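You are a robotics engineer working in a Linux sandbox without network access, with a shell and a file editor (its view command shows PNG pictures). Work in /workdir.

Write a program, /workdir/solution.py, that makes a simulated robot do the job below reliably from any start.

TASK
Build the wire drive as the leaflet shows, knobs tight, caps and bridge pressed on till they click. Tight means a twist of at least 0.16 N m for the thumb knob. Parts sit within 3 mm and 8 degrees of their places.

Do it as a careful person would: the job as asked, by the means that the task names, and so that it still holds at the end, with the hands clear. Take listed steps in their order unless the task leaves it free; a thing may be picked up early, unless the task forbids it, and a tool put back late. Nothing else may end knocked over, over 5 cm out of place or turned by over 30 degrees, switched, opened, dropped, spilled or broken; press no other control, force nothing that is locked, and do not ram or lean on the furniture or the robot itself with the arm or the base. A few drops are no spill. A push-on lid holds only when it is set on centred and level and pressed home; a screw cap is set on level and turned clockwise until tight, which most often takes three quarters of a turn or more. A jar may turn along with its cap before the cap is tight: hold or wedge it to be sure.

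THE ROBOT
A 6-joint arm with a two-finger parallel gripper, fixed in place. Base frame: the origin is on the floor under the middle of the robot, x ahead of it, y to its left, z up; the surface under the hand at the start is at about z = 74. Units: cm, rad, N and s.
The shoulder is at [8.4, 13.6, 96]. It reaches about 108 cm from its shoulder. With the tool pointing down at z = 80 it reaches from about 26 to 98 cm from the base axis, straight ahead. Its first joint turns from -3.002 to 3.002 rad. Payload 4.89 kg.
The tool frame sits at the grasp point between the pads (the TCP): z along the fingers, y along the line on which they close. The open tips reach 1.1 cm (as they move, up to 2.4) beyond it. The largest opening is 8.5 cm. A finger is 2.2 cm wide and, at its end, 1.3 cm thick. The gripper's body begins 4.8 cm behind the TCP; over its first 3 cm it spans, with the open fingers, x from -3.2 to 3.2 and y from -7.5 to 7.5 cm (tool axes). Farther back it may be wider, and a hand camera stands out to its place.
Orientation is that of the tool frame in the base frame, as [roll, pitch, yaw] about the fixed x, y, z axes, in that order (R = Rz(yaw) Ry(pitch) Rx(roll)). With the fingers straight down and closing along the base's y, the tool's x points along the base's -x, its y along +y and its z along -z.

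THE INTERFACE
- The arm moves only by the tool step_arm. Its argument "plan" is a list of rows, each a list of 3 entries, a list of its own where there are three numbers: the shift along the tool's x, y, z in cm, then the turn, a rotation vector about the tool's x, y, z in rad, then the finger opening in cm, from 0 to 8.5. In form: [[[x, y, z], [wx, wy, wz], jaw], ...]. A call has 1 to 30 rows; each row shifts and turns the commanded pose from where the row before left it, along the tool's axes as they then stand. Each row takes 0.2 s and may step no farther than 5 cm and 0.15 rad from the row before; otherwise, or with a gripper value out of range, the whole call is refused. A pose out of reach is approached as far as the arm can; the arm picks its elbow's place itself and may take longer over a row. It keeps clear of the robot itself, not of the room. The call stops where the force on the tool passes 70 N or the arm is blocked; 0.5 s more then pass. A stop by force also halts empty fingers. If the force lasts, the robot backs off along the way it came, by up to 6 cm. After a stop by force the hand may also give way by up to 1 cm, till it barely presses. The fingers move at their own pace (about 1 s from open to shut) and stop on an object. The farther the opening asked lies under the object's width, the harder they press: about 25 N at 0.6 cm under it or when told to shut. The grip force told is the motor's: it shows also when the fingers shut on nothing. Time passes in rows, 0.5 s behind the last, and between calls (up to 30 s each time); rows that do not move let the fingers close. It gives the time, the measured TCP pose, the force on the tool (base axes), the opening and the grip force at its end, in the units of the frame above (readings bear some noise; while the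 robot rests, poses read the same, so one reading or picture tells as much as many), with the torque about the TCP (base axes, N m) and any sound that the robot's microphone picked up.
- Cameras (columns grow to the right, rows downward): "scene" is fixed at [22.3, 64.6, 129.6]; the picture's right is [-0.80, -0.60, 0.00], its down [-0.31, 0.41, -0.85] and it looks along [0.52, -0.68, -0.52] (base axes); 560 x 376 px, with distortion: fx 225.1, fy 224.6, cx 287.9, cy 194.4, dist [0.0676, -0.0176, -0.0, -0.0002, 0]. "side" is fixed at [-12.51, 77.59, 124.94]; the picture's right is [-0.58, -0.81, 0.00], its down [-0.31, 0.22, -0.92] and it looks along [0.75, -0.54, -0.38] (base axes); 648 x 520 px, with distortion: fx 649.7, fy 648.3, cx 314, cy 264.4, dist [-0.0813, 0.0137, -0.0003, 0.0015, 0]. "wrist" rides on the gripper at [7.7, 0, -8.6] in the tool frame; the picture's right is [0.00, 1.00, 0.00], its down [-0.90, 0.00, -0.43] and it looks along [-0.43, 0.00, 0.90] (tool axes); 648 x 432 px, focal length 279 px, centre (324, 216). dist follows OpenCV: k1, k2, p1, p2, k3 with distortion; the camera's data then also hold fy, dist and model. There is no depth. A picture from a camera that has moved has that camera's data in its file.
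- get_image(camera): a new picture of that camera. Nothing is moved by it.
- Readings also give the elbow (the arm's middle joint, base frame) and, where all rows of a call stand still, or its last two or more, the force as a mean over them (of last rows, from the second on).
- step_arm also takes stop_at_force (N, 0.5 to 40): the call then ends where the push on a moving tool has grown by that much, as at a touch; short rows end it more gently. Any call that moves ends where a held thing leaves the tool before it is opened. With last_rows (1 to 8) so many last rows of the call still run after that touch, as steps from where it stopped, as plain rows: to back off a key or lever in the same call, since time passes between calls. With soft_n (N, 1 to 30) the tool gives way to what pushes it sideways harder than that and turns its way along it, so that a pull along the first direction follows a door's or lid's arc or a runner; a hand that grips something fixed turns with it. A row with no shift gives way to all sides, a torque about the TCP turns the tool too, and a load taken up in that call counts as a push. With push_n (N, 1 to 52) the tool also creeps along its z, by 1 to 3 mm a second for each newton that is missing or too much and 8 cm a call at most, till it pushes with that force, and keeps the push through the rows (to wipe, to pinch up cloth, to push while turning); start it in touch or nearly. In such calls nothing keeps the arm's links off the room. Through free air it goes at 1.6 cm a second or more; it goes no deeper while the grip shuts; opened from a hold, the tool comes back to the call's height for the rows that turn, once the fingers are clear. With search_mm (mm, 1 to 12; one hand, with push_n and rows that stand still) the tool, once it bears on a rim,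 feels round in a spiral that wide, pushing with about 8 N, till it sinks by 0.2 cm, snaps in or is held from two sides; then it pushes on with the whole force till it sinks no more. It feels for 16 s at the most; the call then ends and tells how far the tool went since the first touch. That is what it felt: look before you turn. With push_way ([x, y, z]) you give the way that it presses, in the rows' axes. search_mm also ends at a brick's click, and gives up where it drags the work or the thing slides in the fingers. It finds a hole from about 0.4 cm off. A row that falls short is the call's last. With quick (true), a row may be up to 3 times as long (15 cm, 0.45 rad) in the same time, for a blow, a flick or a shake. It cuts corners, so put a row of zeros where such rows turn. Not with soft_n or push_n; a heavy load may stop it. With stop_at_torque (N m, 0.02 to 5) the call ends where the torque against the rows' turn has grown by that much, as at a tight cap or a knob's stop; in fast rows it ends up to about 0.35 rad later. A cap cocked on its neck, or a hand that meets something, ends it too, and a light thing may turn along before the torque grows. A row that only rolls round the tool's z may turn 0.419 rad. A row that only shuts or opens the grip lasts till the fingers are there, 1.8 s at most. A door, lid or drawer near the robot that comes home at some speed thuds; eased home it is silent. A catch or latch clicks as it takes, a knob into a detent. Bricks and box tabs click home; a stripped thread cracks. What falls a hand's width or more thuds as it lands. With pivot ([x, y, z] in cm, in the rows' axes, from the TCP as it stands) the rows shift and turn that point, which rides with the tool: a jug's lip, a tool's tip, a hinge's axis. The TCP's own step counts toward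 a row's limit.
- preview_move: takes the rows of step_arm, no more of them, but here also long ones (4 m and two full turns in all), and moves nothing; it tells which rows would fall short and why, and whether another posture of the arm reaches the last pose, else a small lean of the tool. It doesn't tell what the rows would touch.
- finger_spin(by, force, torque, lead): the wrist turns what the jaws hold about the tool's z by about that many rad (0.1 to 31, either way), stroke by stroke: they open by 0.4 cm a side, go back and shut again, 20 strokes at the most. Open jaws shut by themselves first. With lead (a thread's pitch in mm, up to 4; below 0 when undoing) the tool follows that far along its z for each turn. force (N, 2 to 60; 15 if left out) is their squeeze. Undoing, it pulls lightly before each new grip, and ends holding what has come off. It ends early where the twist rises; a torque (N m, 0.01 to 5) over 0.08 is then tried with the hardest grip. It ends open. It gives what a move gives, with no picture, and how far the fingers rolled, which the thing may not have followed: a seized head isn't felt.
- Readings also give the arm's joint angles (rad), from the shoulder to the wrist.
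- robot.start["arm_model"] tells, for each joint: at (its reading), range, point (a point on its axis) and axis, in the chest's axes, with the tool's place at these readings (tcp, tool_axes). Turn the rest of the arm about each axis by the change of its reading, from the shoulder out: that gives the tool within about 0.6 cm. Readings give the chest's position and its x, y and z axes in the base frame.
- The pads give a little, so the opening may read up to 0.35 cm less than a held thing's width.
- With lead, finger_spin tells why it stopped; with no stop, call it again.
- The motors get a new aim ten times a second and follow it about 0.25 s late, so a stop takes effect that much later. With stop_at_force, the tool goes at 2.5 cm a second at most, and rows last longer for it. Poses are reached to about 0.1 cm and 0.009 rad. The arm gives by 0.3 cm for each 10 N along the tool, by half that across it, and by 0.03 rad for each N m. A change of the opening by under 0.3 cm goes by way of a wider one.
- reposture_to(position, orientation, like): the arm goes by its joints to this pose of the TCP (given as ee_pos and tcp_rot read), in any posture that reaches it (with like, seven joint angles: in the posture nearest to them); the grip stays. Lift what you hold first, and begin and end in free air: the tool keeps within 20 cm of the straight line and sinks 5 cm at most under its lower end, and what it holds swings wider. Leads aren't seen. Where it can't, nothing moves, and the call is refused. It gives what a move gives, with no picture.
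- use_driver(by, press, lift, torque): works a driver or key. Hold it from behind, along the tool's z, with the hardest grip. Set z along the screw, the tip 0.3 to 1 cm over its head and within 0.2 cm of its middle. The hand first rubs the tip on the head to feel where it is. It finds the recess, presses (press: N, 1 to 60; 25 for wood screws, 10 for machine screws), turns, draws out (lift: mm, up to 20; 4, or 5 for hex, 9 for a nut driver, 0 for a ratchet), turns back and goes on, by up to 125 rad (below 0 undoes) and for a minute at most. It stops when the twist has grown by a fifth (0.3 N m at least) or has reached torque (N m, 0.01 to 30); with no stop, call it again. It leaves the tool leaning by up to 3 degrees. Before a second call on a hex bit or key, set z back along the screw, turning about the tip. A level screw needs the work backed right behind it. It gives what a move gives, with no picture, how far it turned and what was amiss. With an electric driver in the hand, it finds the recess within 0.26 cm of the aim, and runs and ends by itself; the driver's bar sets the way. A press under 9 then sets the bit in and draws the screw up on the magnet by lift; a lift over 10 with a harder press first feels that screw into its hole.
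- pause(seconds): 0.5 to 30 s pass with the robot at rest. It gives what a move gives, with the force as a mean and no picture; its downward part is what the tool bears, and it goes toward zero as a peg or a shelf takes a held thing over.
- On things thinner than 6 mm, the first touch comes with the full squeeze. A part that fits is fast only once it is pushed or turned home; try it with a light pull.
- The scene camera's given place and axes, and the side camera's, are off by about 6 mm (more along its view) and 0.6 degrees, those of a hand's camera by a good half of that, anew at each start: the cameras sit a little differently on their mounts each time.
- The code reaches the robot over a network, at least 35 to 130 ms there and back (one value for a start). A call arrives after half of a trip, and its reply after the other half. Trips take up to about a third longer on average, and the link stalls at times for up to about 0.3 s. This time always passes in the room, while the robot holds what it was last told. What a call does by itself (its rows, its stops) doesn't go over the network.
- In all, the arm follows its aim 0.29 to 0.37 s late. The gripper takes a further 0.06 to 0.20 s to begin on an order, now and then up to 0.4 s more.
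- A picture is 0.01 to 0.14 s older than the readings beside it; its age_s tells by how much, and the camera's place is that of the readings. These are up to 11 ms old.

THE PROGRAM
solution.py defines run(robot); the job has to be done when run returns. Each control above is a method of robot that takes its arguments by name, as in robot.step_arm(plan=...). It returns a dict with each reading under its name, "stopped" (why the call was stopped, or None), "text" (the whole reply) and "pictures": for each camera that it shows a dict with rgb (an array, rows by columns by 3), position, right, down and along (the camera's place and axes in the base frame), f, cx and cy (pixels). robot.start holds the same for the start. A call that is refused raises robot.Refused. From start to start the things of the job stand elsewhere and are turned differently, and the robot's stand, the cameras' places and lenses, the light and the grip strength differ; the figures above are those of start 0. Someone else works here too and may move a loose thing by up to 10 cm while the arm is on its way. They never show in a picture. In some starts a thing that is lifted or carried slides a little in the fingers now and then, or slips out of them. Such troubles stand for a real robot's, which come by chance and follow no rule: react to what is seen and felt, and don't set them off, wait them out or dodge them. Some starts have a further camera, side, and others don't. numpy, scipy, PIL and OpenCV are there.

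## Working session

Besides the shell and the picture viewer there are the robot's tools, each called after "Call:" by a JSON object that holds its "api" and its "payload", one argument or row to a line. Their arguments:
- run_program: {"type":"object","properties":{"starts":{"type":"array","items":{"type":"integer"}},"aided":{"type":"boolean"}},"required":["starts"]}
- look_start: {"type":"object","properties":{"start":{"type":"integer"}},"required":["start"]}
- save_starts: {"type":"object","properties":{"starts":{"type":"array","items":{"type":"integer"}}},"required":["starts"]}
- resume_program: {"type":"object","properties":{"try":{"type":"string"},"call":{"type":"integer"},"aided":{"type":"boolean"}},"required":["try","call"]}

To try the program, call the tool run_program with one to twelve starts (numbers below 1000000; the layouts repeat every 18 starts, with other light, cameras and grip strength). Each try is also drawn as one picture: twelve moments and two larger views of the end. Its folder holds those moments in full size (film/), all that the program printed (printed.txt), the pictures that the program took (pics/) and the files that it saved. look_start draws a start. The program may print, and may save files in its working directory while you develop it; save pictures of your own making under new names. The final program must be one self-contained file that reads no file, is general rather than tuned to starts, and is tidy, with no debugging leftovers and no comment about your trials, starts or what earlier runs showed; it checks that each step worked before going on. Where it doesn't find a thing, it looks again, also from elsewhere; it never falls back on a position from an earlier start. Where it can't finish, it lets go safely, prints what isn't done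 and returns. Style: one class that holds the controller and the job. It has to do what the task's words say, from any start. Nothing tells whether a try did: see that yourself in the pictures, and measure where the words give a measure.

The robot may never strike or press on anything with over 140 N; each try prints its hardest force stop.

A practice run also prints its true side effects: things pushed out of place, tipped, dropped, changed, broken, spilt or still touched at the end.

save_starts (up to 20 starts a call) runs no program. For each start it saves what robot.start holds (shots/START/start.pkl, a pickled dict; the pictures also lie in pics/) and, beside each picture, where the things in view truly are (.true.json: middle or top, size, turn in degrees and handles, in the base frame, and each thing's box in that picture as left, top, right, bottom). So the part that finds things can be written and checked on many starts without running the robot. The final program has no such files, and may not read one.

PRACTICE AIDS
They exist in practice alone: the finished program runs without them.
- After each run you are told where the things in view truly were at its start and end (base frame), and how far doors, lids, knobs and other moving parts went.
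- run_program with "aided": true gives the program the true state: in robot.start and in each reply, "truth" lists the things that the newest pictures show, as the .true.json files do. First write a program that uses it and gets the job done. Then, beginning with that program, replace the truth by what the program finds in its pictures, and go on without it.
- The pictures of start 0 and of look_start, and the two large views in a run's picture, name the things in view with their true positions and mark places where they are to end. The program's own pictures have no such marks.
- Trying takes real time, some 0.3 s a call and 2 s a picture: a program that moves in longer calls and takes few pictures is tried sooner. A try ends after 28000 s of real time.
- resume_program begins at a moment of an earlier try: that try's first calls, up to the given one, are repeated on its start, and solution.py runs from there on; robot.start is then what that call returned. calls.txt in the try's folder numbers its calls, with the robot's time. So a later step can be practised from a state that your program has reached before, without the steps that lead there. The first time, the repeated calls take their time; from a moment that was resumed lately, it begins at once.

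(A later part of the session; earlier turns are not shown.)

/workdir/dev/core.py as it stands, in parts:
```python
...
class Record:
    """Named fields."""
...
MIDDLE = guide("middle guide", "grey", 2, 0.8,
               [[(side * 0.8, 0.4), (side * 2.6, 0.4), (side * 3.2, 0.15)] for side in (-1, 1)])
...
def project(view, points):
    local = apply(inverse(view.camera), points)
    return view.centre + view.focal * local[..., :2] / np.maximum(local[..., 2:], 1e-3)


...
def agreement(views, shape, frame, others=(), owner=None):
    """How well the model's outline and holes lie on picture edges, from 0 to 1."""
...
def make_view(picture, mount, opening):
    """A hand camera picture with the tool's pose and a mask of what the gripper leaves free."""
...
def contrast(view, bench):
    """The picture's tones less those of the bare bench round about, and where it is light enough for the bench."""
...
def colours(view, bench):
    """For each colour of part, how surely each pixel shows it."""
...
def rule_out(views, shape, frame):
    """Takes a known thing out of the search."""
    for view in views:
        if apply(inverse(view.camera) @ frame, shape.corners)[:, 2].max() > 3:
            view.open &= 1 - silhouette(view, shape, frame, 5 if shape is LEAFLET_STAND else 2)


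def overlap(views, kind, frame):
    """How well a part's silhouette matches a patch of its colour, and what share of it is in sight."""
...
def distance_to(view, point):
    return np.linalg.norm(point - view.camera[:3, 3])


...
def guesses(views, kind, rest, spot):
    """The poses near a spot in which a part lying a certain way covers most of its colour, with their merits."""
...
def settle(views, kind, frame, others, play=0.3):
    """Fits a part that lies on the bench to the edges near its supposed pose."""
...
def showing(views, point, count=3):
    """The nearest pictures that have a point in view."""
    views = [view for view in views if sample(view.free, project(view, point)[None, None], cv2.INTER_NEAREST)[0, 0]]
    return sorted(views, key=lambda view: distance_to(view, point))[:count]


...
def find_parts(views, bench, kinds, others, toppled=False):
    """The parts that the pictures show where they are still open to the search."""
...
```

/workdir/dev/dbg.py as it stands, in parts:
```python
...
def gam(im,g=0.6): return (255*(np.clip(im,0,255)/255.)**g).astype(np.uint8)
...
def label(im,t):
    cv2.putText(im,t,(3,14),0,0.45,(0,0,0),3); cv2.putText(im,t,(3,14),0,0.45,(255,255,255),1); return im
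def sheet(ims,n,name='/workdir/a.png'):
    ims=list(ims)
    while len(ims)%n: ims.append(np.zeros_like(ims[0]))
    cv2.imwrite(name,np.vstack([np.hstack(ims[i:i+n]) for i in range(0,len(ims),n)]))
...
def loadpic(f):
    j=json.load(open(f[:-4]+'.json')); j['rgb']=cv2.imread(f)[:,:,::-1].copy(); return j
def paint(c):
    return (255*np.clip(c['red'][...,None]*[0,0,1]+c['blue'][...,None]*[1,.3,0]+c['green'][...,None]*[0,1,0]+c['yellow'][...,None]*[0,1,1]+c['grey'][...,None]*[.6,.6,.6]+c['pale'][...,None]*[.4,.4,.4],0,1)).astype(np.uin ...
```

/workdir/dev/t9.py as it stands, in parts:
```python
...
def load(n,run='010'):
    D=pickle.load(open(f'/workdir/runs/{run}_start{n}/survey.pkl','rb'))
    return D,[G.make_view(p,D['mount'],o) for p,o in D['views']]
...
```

View /workdir/runs/011_start18/film.png

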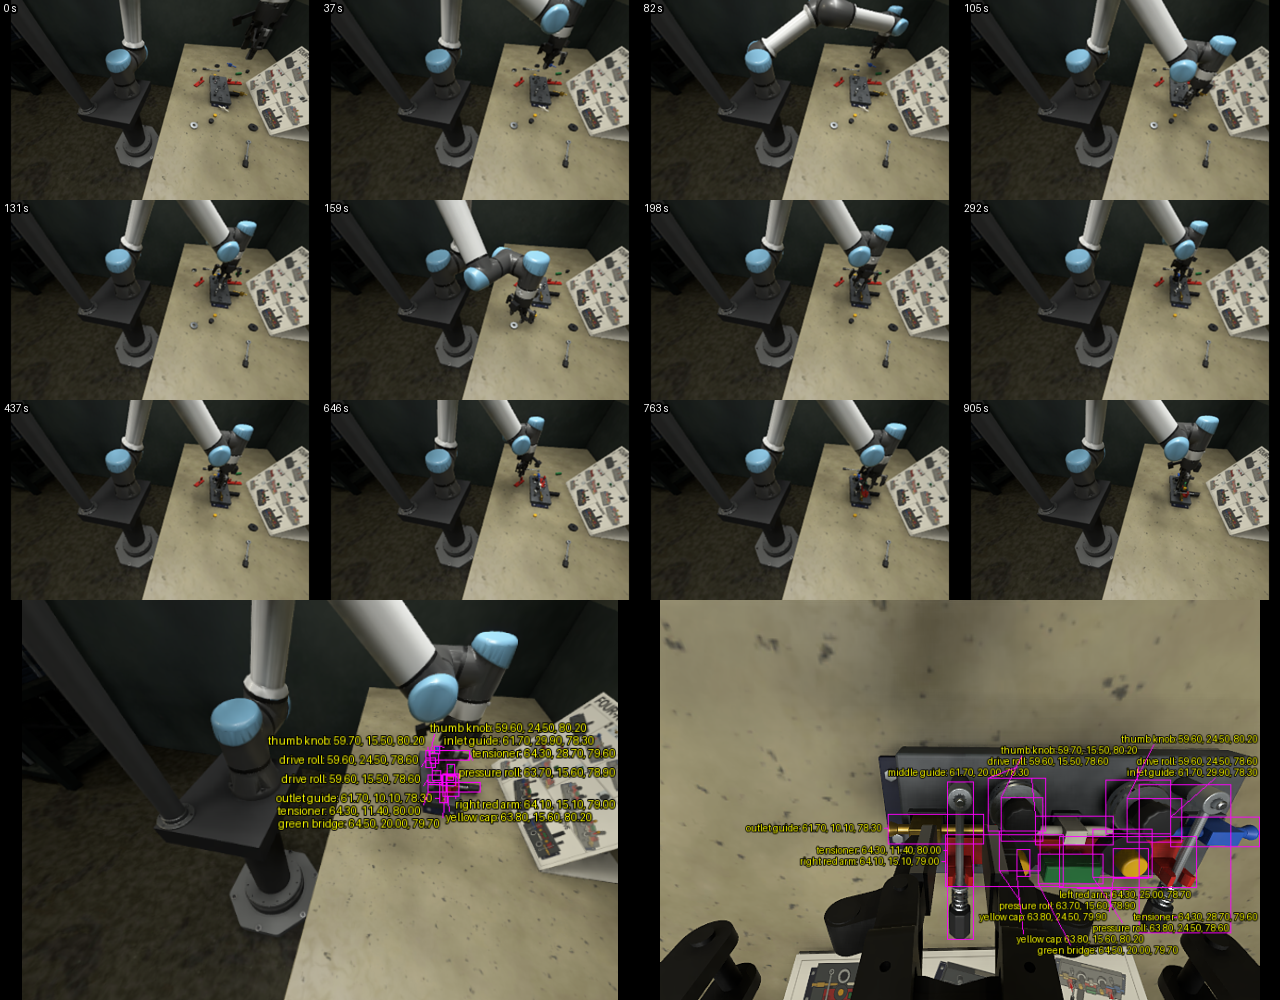

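```bash
cd /workdir; cut -c1-280 runs/011_start19/log.txt | head -120; ls runs/011_start19 runs/011_start19/pics | head -30
```

```text
 study [pic3] + 17 minmark 1.40 - []
housing [66.76 10.02 76.93] [-0.   -0.31 -0.05]
# 31 [<inlet guide -11.2>] t 55.7 cpu 43
  grasp <inlet guide [78.  19.  75.3] up1.0 m1.87> {opening=2.60 mark=2.40 width=1.20} lean 0.0 w 1.22 TRUE[-0.01  0.03 -0.07] yaw-0 tilt0
  hold 39 True [0.81 0.86] [ 0.   -0.01 -0.  ] [ 0. -0.  0.] TRUE[-0.04 -0.05 -0.09] yaw0 tilt0
   . 42 step_arm {'stop_at_force': 8} [ 0.05 -0.01  0.  ] F [0.7, -0.5, 1.1] w 1.22 touch 
  lower True [ 0.05 -0.01  0.  ]
 seating [<inlet guide -11.2> [pic46]] {height=0.01 turn=-0.00 mark=0.88} TRUE[ 0.04 -0.05  0.07] yaw-0 tilt0
# 46 [<middle guide 0.0>] t 106.8 cpu 44
  search [middle guide]
   study [pic48] + [<pressure roll [73.1  2.4 75.9] up0.0 m1.45> <drive roll [89.7 37.1 75.9] up0.0 m1.35>] - []
   study [pic59] + [<middle guide [ 73.  -12.5  75.3] up1.0 m1.50>] - []
  study [pic73] + [] - [<middle guide [ 73.  -12.5  75.3] up1.0 m1.50>]
  search [middle guide]
   study [pic79] + [] - [<drive roll [34.3  1.  74.5] up1.0 m1.63> <pressure roll [34.2  9.1 74.5] up1.0 m1.40>]
   study [pic86] + [<middle guide [ 72.9 -12.5  75.3] up1.0 m1.50>] - []
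  study [pic100] + [] - [<middle guide [ 72.9 -12.5  75.3] up1.0 m1.50>]
  search [middle guide]
   study [pic113] + [<middle guide [ 72.9 -12.5  75.3] up1.0 m1.51>] - []
  study [pic127] + [] - [<middle guide [ 72.9 -12.5  75.3] up1.0 m1.51>]
  search [middle guide]
   study [pic140] + [<middle guide [ 73.  -12.5  75.3] up1.0 m1.47>] - []
  study [pic154] + [] - [<middle guide [ 73.  -12.5  75.3] up1.0 m1.47>]
  search [middle guide]
   study [pic167] + [<middle guide [ 73.  -12.5  75.3] up1.0 m1.50>] - []
  study [pic181] + [] - [<middle guide [ 73.  -12.5  75.3] up1.0 m1.50>]
  search [middle guide]
   study [pic194] + [<middle guide [ 72.9 -12.5  75.3] up1.0 m1.49>] - []
  study [pic208] + [] - [<middle guide [ 72.9 -12.5  75.3] up1.0 m1.49>]
  search [middle guide]
   study [pic221] + [<middle guide [ 73.  -12.5  75.3] up1.0 m1.46>] - []
  study [pic235] + [] - [<middle guide [ 73.  -12.5  75.3] up1.0 m1.46>]
  search [middle guide]
   study [pic241] + [<middle guide [ 72.9 -12.5  75.3] up1.0 m1.36>] - []
  grasp <middle guide [ 72.9 -12.5  75.3] up1.0 m1.36> {opening=2.60 mark=2.32 width=1.20} lean 0.0 w 1.2 TRUE[ 0.01 -0.03 -0.07] yaw-0 tilt0
  hold 254 True [0.91 0.92] [-0. -0. -0.] [-0. -0. -0.] TRUE[-0.04 -0.02 -0.1 ] yaw-0 tilt0
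   . 257 step_arm {'stop_at_force': 8} [ 0.   -0.   -0.01] F [-0.1, 0.3, 0.9] w 1.2 touch 
  lower True [ 0.   -0.   -0.01]
 seating [<middle guide 0.0> [pic261]] {height=-0.03 turn=0.00 mark=0.89} TRUE[ 0.02 -0.06  0.07] yaw-0 tilt0
# 261 [<outlet guide 11.2>] t 933.6 cpu 592
  grasp <outlet guide [ 52.1 -24.9  75.3] up1.0 m1.78> {opening=2.60 mark=2.25 width=1.20} lean 0.0 w 1.19 TRUE[ 0.02  0.02 -0.07] yaw-0 tilt0
  hold 269 True [0.9  0.89] [-0.01  0.01 -0.  ] [ 0. -0.  0.] TRUE[-0.02  0.03 -0.09] yaw-0 tilt0
   . 271 step_arm {'stop_at_force': 8} [-0.02  0.02 -0.01] F [-0.7, -0.2, 0.2] w 1.19 touch 
  lower True [-0.02  0.02 -0.01]
 seating [<outlet guide 11.2> [pic275]] {height=-0.02 turn=-0.00 mark=0.87} TRUE[-0.   -0.06  0.07] yaw-0 tilt0
# 275 [<drive roll -4.5>] t 957.6 cpu 594
  grasp <drive roll [52.4 -6.5 74.5] up1.0 m1.73> {opening=5.34 mark=2.40 width=3.94} lean 0.0 w 3.99 TRUE[-0.01 -0.06 -0.07] yaw-1 tilt0
  hold 284 True [0.77 0.76] [-0.01  0.   -0.  ] [ 0. -0.  0.] TRUE[-0.04  0.03 -0.03] yaw-1 tilt0
   . 288 step_arm {'stop_at_force': 8} [0.03 0.04 0.84] F [-0.3, -1.2, -0.7] w 3.99 touch 
  lower True [ 0.02  0.06 -0.01]
 seating [<drive roll -4.5> [pic293]] {height=-0.11 turn=0.00 mark=0.74} TRUE[0.02 0.06 0.07] yaw-1 tilt0
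# 293 [<drive roll 4.5>] t 983.4 cpu 595
  grasp <drive roll [62.  48.4 74.5] up1.0 m1.61> {opening=5.34 mark=2.40 width=3.94} lean 0.0 w 3.99 TRUE[-0.06  0.01 -0.07] yaw0 tilt0
  hold 301 True [0.73 0.75] [ 0.01 -0.   -0.  ] [ 0. -0. -0.] TRUE[-0.02  0.01 -0.05] yaw-0 tilt0
   . 303 step_arm {'stop_at_force': 8} [-0.07  0.03  0.81] F [-0.7, -2.4, -2.0] w 3.99 touch 
  lower True [-0.05  0.05 -0.02]
 seating [<drive roll 4.5> [pic308]] {height=-0.09 turn=0.00 mark=0.83} TRUE[0.02 0.05 0.07] yaw-0 tilt0
# 308 [<thumb knob -4.5>] t 1008.0 cpu 597
  grasp <thumb knob [49.9 10.  75. ] up1.0 m1.73> {opening=3.88 mark=2.34 width=2.48} lean 0.0 w 2.46 TRUE[ 0.02  0.04 -0.05] yaw0 tilt0
  hold 316 True [0.55 0.74] [ 0.2  -0.   -0.46] [-0.   -0.28 -0.  ] TRUE[-0.49 -0.03  0.36] yaw0 tilt0
   . 322 step_arm {'stop_at_force': 8} [0.01 0.3  0.66] F [3.7, -0.2, -3.2] w 2.46 touch 
  lower True [0.01 0.3  0.66]
  . 323 finger_spin {'by': 20, 'force': 15, 'torque': 0.22, 'lead': 1}  F [-0.4, 0.0, 0.4] w 0.0 the grip shut on nothing ['fingers rolled: 2.618', 'strokes: 2']
  . 329 finger_spin {'by': 20, 'force': 15, 'torque': 0.22, 'lead': 1}  F [-0.1, -0.1, -0.3] w 0.0 the jaws are shut, and hold nothing ['fingers rolled: 0.0', 'strokes: 0']
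  . 334 step_arm {}  F [-1.7, 0.1, 7.2] w 0.0 stopped in row 1: the force on the tool passed its limit at 80 N (the readings are from after the stop); the c 
  . 335 finger_spin {'by': 20, 'force': 15, 'torque': 0.22, 'lead': 1}  F [0.1, 1.1, 0.0] w 0.0 the jaws are shut, and hold nothing ['fingers rolled: 0.0', 'strokes: 0']
  . 340 step_arm {}  F [-2.6, -0.9, 6.1] w 0.0 stopped in row 1: the force on the tool passed its limit at 75 N (the readings are from after the stop); the c 
  . 341 finger_spin {'by': 20, 'force': 15, 'torque': 0.22, 'lead': 1}  F [0.1, -0.8, 0.4] w 0.0 the jaws are shut, and hold nothing ['fingers rolled: 0.0', 'strokes: 0']
  !! 346 screw_tight the thumb knob did not come tight [64.75 14.54 82.4 ]
recover []
# 347 [<thumb knob -4.5>] t 1078.8 cpu 598
  grasp <thumb knob [67.7 55.6 75. ] up1.0 m1.72> {opening=3.88 mark=2.38 width=2.48} lean 0.01 w 2.47 TRUE[-0.08 -0.02 -0.05] yaw0 tilt0
  hold 356 True [0.67 0.68] [-0. -0.  0.] [-0. -0. -0.] TRUE[-0.08 -0.02 -0.11] yaw0 tilt0
   . 360 step_arm {'stop_at_force': 8} [ 0.02 -0.01  0.62] F [-0.4, 0.7, 0.2] w 2.47 touch 
  lower True [ 0.02 -0.01  0.62]
  . 361 finger_spin {'by': 20, 'force': 15, 'torque': 0.22, 'lead': 1}  F [0.5, -1.3, -0.7] w 3.59  ['fingers rolled: 18.326', 'strokes: 7']
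  . 363 finger_spin {'by': 20, 'force': 15, 'torque': 0.22, 'lead': 1}  F [0.1, -0.2, 0.5] w 3.59  ['fingers rolled: 15.708', 'strokes: 6']
  . 365 finger_spin {'by': 20, 'force': 15, 'torque': 0.22, 'lead': 1}  F [-0.4, -0.4, -0.2] w 3.73 the twist at the wrist rose to the torque asked for ['fingers rolled: 3.526', 'strokes: 4']
 seating [<thumb knob -4.5> [pic368]] {height=-0.05 turn=0.00 mark=0.81} TRUE[0.02 0.06 0.05] yaw0 tilt0
# 368 [<thumb knob 4.5>] t 1266.8 cpu 599
  search [thumb knob]
   study [pic374] + [<thumb knob [35.8 27.6 75.2] up0.2 m1.55>] - []
  study [pic380] + [] - [<thumb knob [35.8 27.6 75.2] up0.2 m1.55>]
  search [thumb knob]
   study [pic382] + [<pressure roll [34.6  4.1 75.9] up0.0 m1.35>] - []
   study [pic386] + [<pressure roll [35.  -0.9 75.9] up0.0 m1.27>] - []
   !! 420 search no thumb knob was found [ 68.22 -39.66 106.84]
recover []
# 421 [<thumb knob 4.5>] t 1459.3 cpu 701
  search [thumb knob]
   !! 451 search no thumb knob was found [ 68.21 -39.64 106.81]
recover []
# 452 [<thumb knob 4.5>] t 1537.6 cpu 742
  search [thumb knob]
   !! 482 search no thumb knob was found [ 68.1  -39.88 107.16]
recover []
# 483 [<thumb knob 4.5>] t 1617.1 cpu 781
  search [thumb knob]
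   !! 513 search no thumb knob was found [ 68.44 -39.94 106.92]
recover []
# 514 [<thumb knob 4.5>] t 1690.6 cpu 815
  search [thumb knob]
   !! 544 search no thumb knob was found [ 68.33 -39.55 106.74]
END 6 t 1760.3 cpu 887
runs/011_start19:
cal.pkl
calls.txt
film
film.png
log.txt
pics
pics.pkl
printed.txt
solution.py

runs/011_start19/pics:
000_scene.json
000_scene.png
000_side.json
000_side.png
000_wrist.json
000_wrist.png
004_wrist.json
004_wrist.png
006_wrist.json
006_wrist.png
008_wrist.json
008_wrist.png
011_wrist.json
011_wrist.png
013_wrist.json
013_wrist.png
015_wrist.json
015_wrist.png
```

```bash
cd /workdir; cat > dev/ld.py <<'E'
from dbg import *
import core as G, os
def run(r):
    d=glob.glob(f'/workdir/runs/{r}*')[0]
    R=G.Record(d=d,cal=pickle.load(open(d+'/cal.pkl','rb')),pics=pickle.load(open(d+'/pics.pkl','rb')))
    R.files=dict(zip(sorted(R.pics),sorted(f for f in glob.glob(d+'/pics/*_wrist.png') if '/000_' not in f)))
    def view(n):
        v=G.make_view(loadpic(R.files[n]),R.cal['mount'],R.pics[n]['opening']); v.info=R.pics[n]; v.n=n; return v
    R.view=view; return R
E
cd dev; cat > u1.py <<'E'
from ld import *
R=run('011_start19'); print(len(R.files),len(R.pics),R.files[73],R.cal['tone'])
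ims=[]
for n in (73,316):
    v=R.view(n); c=G.colours(v,R.cal['tone'])
    ims+=[cv2.flip(v.image.astype(np.uint8)[:,:,::-1],-1),cv2.flip(paint(c),-1)]
sheet(ims,2)
E
python u1.py
```

```text
212 212 /workdir/runs/011_start19/pics/090_wrist.png [ 4.65   0.043 -0.262]
```

View /workdir/a.png

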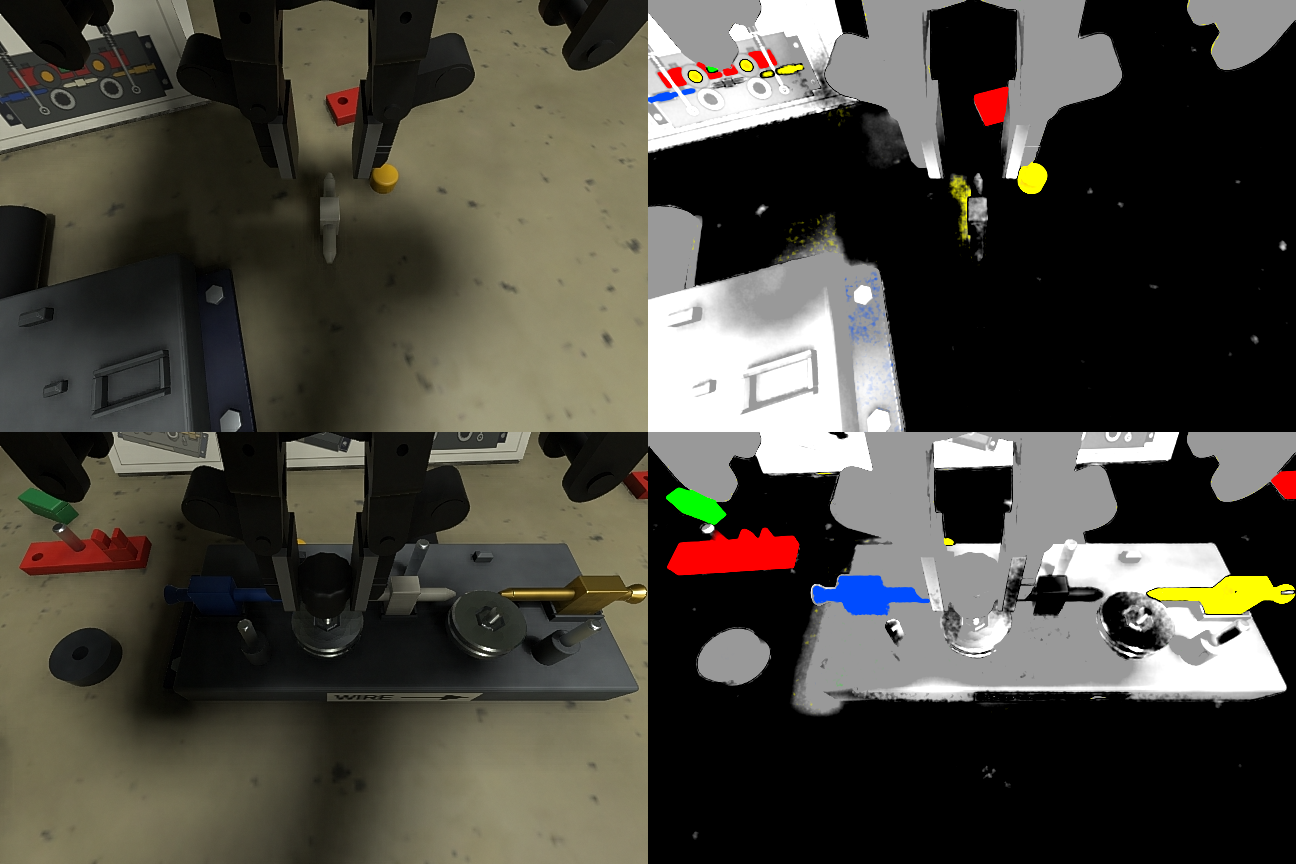

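```bash
cd /workdir/dev; cat > u2.py <<'E'
from ld import *
R=run('011_start19')
ims=[]
p=np.array([72.9,-12.5,75.3])
for n in list(R.pics)[:15]+[73,100]:
    v=R.view(n); px=G.project(v,p)
    if not G.showing([v],p): continue
    c=G.colours(v,R.cal['tone']); t,_=G.contrast(v,R.cal['tone'])
    k=160/(9*279/G.distance_to(v,p)); M=np.array([[-k,0,80+k*px[0]],[0,-k,80+k*px[1]]])
    w=lambda im:cv2.warpAffine(np.ascontiguousarray(im),M,(160,160),flags=cv2.INTER_LINEAR)
    g=lambda a:np.dstack([np.clip(a*255,0,255).astype(np.uint8)]*3)
    ims.append(np.vstack([label(w(gam(v.image,0.8)[:,:,::-1]),str(n)),w(paint(c)),w(g(0.5+t[...,0]*0.7)),w(g(0.5+t[...,2]*3))]))
sheet(ims,len(ims))
E
python u2.py
```

```text
(no output)
```

View /workdir/a.png

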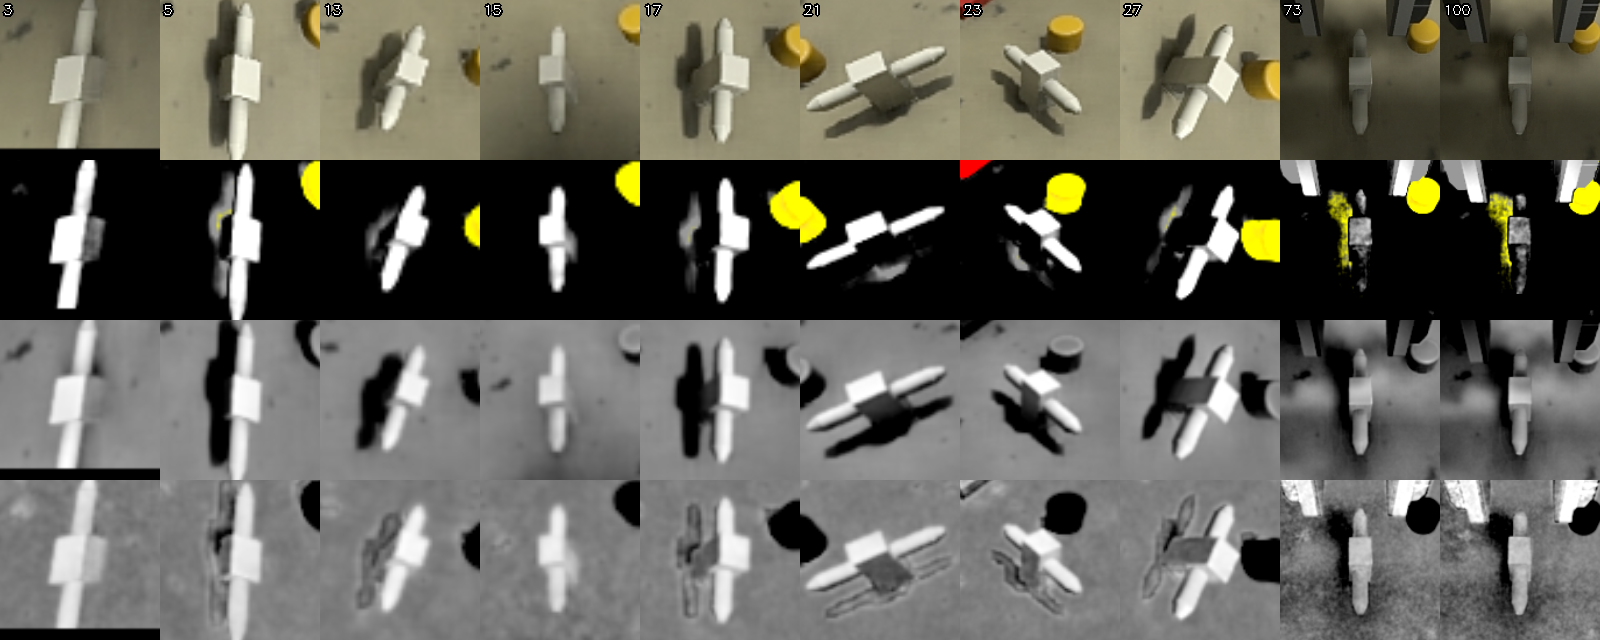

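```bash
cd /workdir/dev; cat t9.py; cat t11.py; cat > u3.py <<'E'
from ld import *
R=run('011_start19')
V=[R.view(n) for n in R.pics if n<=31]
fx=[(G.HOUSING,R.cal['housing']),(G.HOUSING_FOOT,R.cal['housing']),(G.LEAFLET_STAND,R.cal['leaflet'])]
for v in V: v.colours,v.open=G.colours(v,R.cal['tone']),v.free.copy()
for s,f in fx: G.rule_out(V,s,f)
b=R.cal['housing'][2,3]-3
oi=G.identify
def ident(views,patch,kinds,others,toppled):
    r=oi(views,patch,kinds,others,toppled)
    print(patch.colour,patch.spot.round(1),round(patch.area,1),patch.view.n,r and (r.kind.name,round(r.mark,2)))
    if np.linalg.norm(patch.spot[:2]-(72.9,-12.5))<3:
        vs=G.showing(views,patch.spot+(0,0,.8))
        for m,k,f in G.guesses(vs,G.MIDDLE,G.MIDDLE.rests[0],patch.spot):
            f=G.settle(vs,k,f,others); print('   ',[v.n for v in vs],m,f[:3,3],G.overlap(vs,k,f),G.agreement(vs,k,f,others))
    return r
G.identify=ident
P=G.find_parts(V,b,G.KINDS,fx)
sheet([cv2.flip(gam(v.image)[:,:,::-1],-1) for v in G.showing(V,np.array([34.3,1,74.5]),2)],2)
E
python u3.py
```

```text
from dbg import *
import core as G,time
def load(n,run='010'):
    D=pickle.load(open(f'/workdir/runs/{run}_start{n}/survey.pkl','rb'))
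    return D,[G.make_view(p,D['mount'],o) for p,o in D['views']]
if __name__=='__main__':
  for n in range(18,27):
    D,V=load(n); H=D['housing']; C=V[7:]
    print(n,len(V),{k:v for k,v in V[0].picture.items() if k not in('rgb','position','right','down','along')},np.array([G.agreement([v],G.HOUSING,H) for v in C]).round(2))
    H2,m=G.calibrate(C,H,D['mount']); print('   ',H2[:3,3],round(G.yaw_of(H2),4),m[:3,3],G.rotvec(m),G.agreement(C,G.HOUSING,H2).round(2), D['leaflet'][:2,3],round(G.yaw_of(D['leaflet']),2))
from t9 import *
from t8 import compare
import cProfile,pstats
def one(n,run='010'):
    D,V=load(n,run); H=D['housing']; b=G.bench_tone(V[:7]); V=V[:7]+V[7:8]
    for v in V: v.colours=G.colours(v,b); v.open=v.free.copy()
    fx=[(G.HOUSING,H),(G.HOUSING_FOOT,H),(G.LEAFLET_STAND,D['leaflet'])]
    for s,f in fx: G.rule_out(V,s,f)
    t=time.time();P=G.find_parts(V,H[2,3]-3,G.KINDS,fx);print(n,round(time.time()-t),len(P),np.round(sorted(p.mark for p in P)[:3],2),compare(P,n),flush=True)
if __name__=='__main__':

    for n in (18,20,23,26): one(n)
yellow [74.  17.1 73.9] 3.8 31 ('yellow cap', np.float64(1.9))
blue [78.2 19.1 73.9] 9.2 31 ('inlet guide', np.float64(1.87))
red [73.7 34.2 73.9] 20.7 25 ('left red arm', np.float64(1.85))
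yellow [ 75.  -17.1  73.9] 3.6 27 ('yellow cap', np.float64(1.89))
green [78.7 38.5 73.9] 1.9 31 ('green bridge', np.float64(1.9))
yellow [ 52.5 -24.7  73.9] 7.2 15 ('outlet guide', np.float64(1.72))
red [ 83.  -20.4  73.9] 30.3 3 ('right red arm', np.float64(1.87))
grey [76.3  8.8 73.9] 2.6 19 None
grey [73.1 11.9 73.9] 1.5 31 None
grey [73.1  2.2 73.9] 1.5 31 None
grey [52.5 -6.5 73.9] 7.6 23 ('drive roll', np.float64(1.69))
grey [49.7  9.9 73.9] 6.7 19 ('thumb knob', np.float64(1.73))
grey [64.3 31.1 73.9] 10.9 25 ('pressure roll', np.float64(1.9))
grey [ 73.8 -11.4  73.9] 1.0 27 None
    [27, 23, 21] 63.53285217285156 [ 74.341 -15.17   73.932] (np.float64(0.40952080682831404), np.float64(0.4746268656716418)) 0.3865539684815925
    [27, 23, 21] -245.64602661132812 [ 73.949 -15.519  73.932] (np.float64(0.25174532728871096), np.float64(0.6761363636363636)) 0.33410859138940047
grey [ 73.2 -13.7  73.9] 4.0 27 None
    [27, 23, 21] 52.47452926635742 [ 73.872 -14.44   73.932] (np.float64(0.40277567853544444), np.float64(0.6409090909090909)) 0.45674041616268973
    [27, 23, 21] -250.0836181640625 [ 73.776 -15.366  73.932] (np.float64(0.26702104404684435), np.float64(0.7417974322396577)) 0.31676515779586123
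grey [57.6 35.7 73.9] 5.8 25 ('tensioner', np.float64(1.61))
grey [89.8 -6.8 73.9] 2.7 21 None
grey [73.1  1.1 73.9] 1.4 5 None
grey [62.  48.5 73.9] 11.8 9 ('drive roll', np.float64(1.66))
grey [ 72.8 -12.7  73.9] 5.1 5 None
    [27, 23, 21] 55.88838195800781 [ 74.374 -15.158  73.932] (np.float64(0.40998401325573747), np.float64(0.471841704718417)) 0.38708272248198017
    [27, 23, 21] -247.46060180664062 [ 73.95  -15.507  73.932] (np.float64(0.25297546311926455), np.float64(0.6765536723163842)) 0.3397590624585942
grey [ 62.6 -38.2  73.9] 6.6 3 ('tensioner', np.float64(1.6))
grey [ 35.7 -16.6  73.9] 1.7 15 None
grey [ 63.3 -43.8  73.9] 13.4 3 ('pressure roll', np.float64(1.89))
grey [68.2 55.9 73.9] 5.9 9 ('thumb knob', np.float64(1.72))
grey [35.9  1.2 73.9] 5.8 31 ('drive roll', np.float64(1.63))
grey [73.2 20.6 73.9] 1.7 5 None
grey [35.2  9.1 73.9] 9.5 21 ('pressure roll', np.float64(1.4))
grey [12.5 42.3 73.9] 2.9 11 None
grey [34.5 37.8 73.9] 43.1 13 None
grey [ 36.8 -62.4  73.9] 2.1 15 NoneTraceback (most recent call last):
  File "/workdir/dev/u3.py", line 19, in <module>
    sheet([cv2.flip(gam(v.image)[:,:,::-1],-1) for v in G.showing(V,np.array([34.3,1,74.5]),2)],2)
    ~~~~~^^^^^^^^^^^^^^^^^^^^^^^^^^^^^^^^^^^^^^^^^^^^^^^^^^^^^^^^^^^^^^^^^^^^^^^^^^^^^^^^^^^^^^^^^
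  File "/workdir/dev/dbg.py", line 22, in sheet
    cv2.imwrite(name,np.vstack([np.hstack(ims[i:i+n]) for i in range(0,len(ims),n)]))
                     ~~~~~~~~~^^^^^^^^^^^^^^^^^^^^^^^^^^^^^^^^^^^^^^^^^^^^^^^^^^^^^^
    return _nx.concatenate(arrs, 0, dtype=dtype, casting=casting)
           ~~~~~~~~~~~~~~~^^^^^^^^^^^^^^^^^^^^^^^^^^^^^^^^^^^^^^^
ValueError: need at least one array to concatenate
```

View /workdir/a.png

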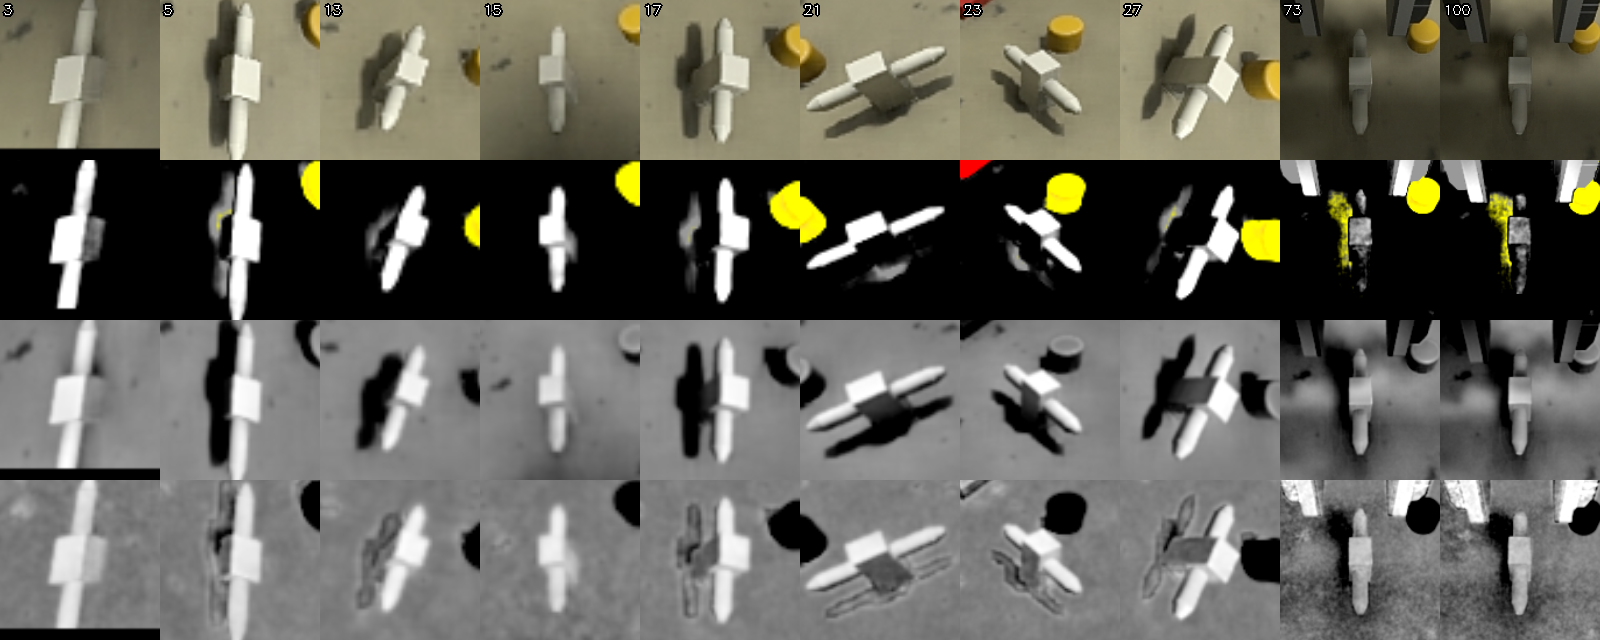

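```bash
cd /workdir/dev; cat > u4.py <<'E'
from ld import *
R=run('011_start19')
ims=[]
for n,p in ((31,(35.9,1.2,74.8)),(21,(35.2,9.1,74.8))):
    v=R.view(n); im=gam(v.image)[:,:,::-1].copy(); px=G.project(v,np.array(p)); print(px,v.opening)
    cs,_=cv2.findContours(v.free,cv2.RETR_LIST,cv2.CHAIN_APPROX_NONE); cv2.drawContours(im,cs,-1,(0,255,0),1)
    cv2.circle(im,tuple(px.astype(int)),20,(0,0,255),1); ims.append(im)
sheet(ims,2)
E
python u4.py
```

```text
[509.361 329.202] 0.02
[167.223 327.574] 0.02
```

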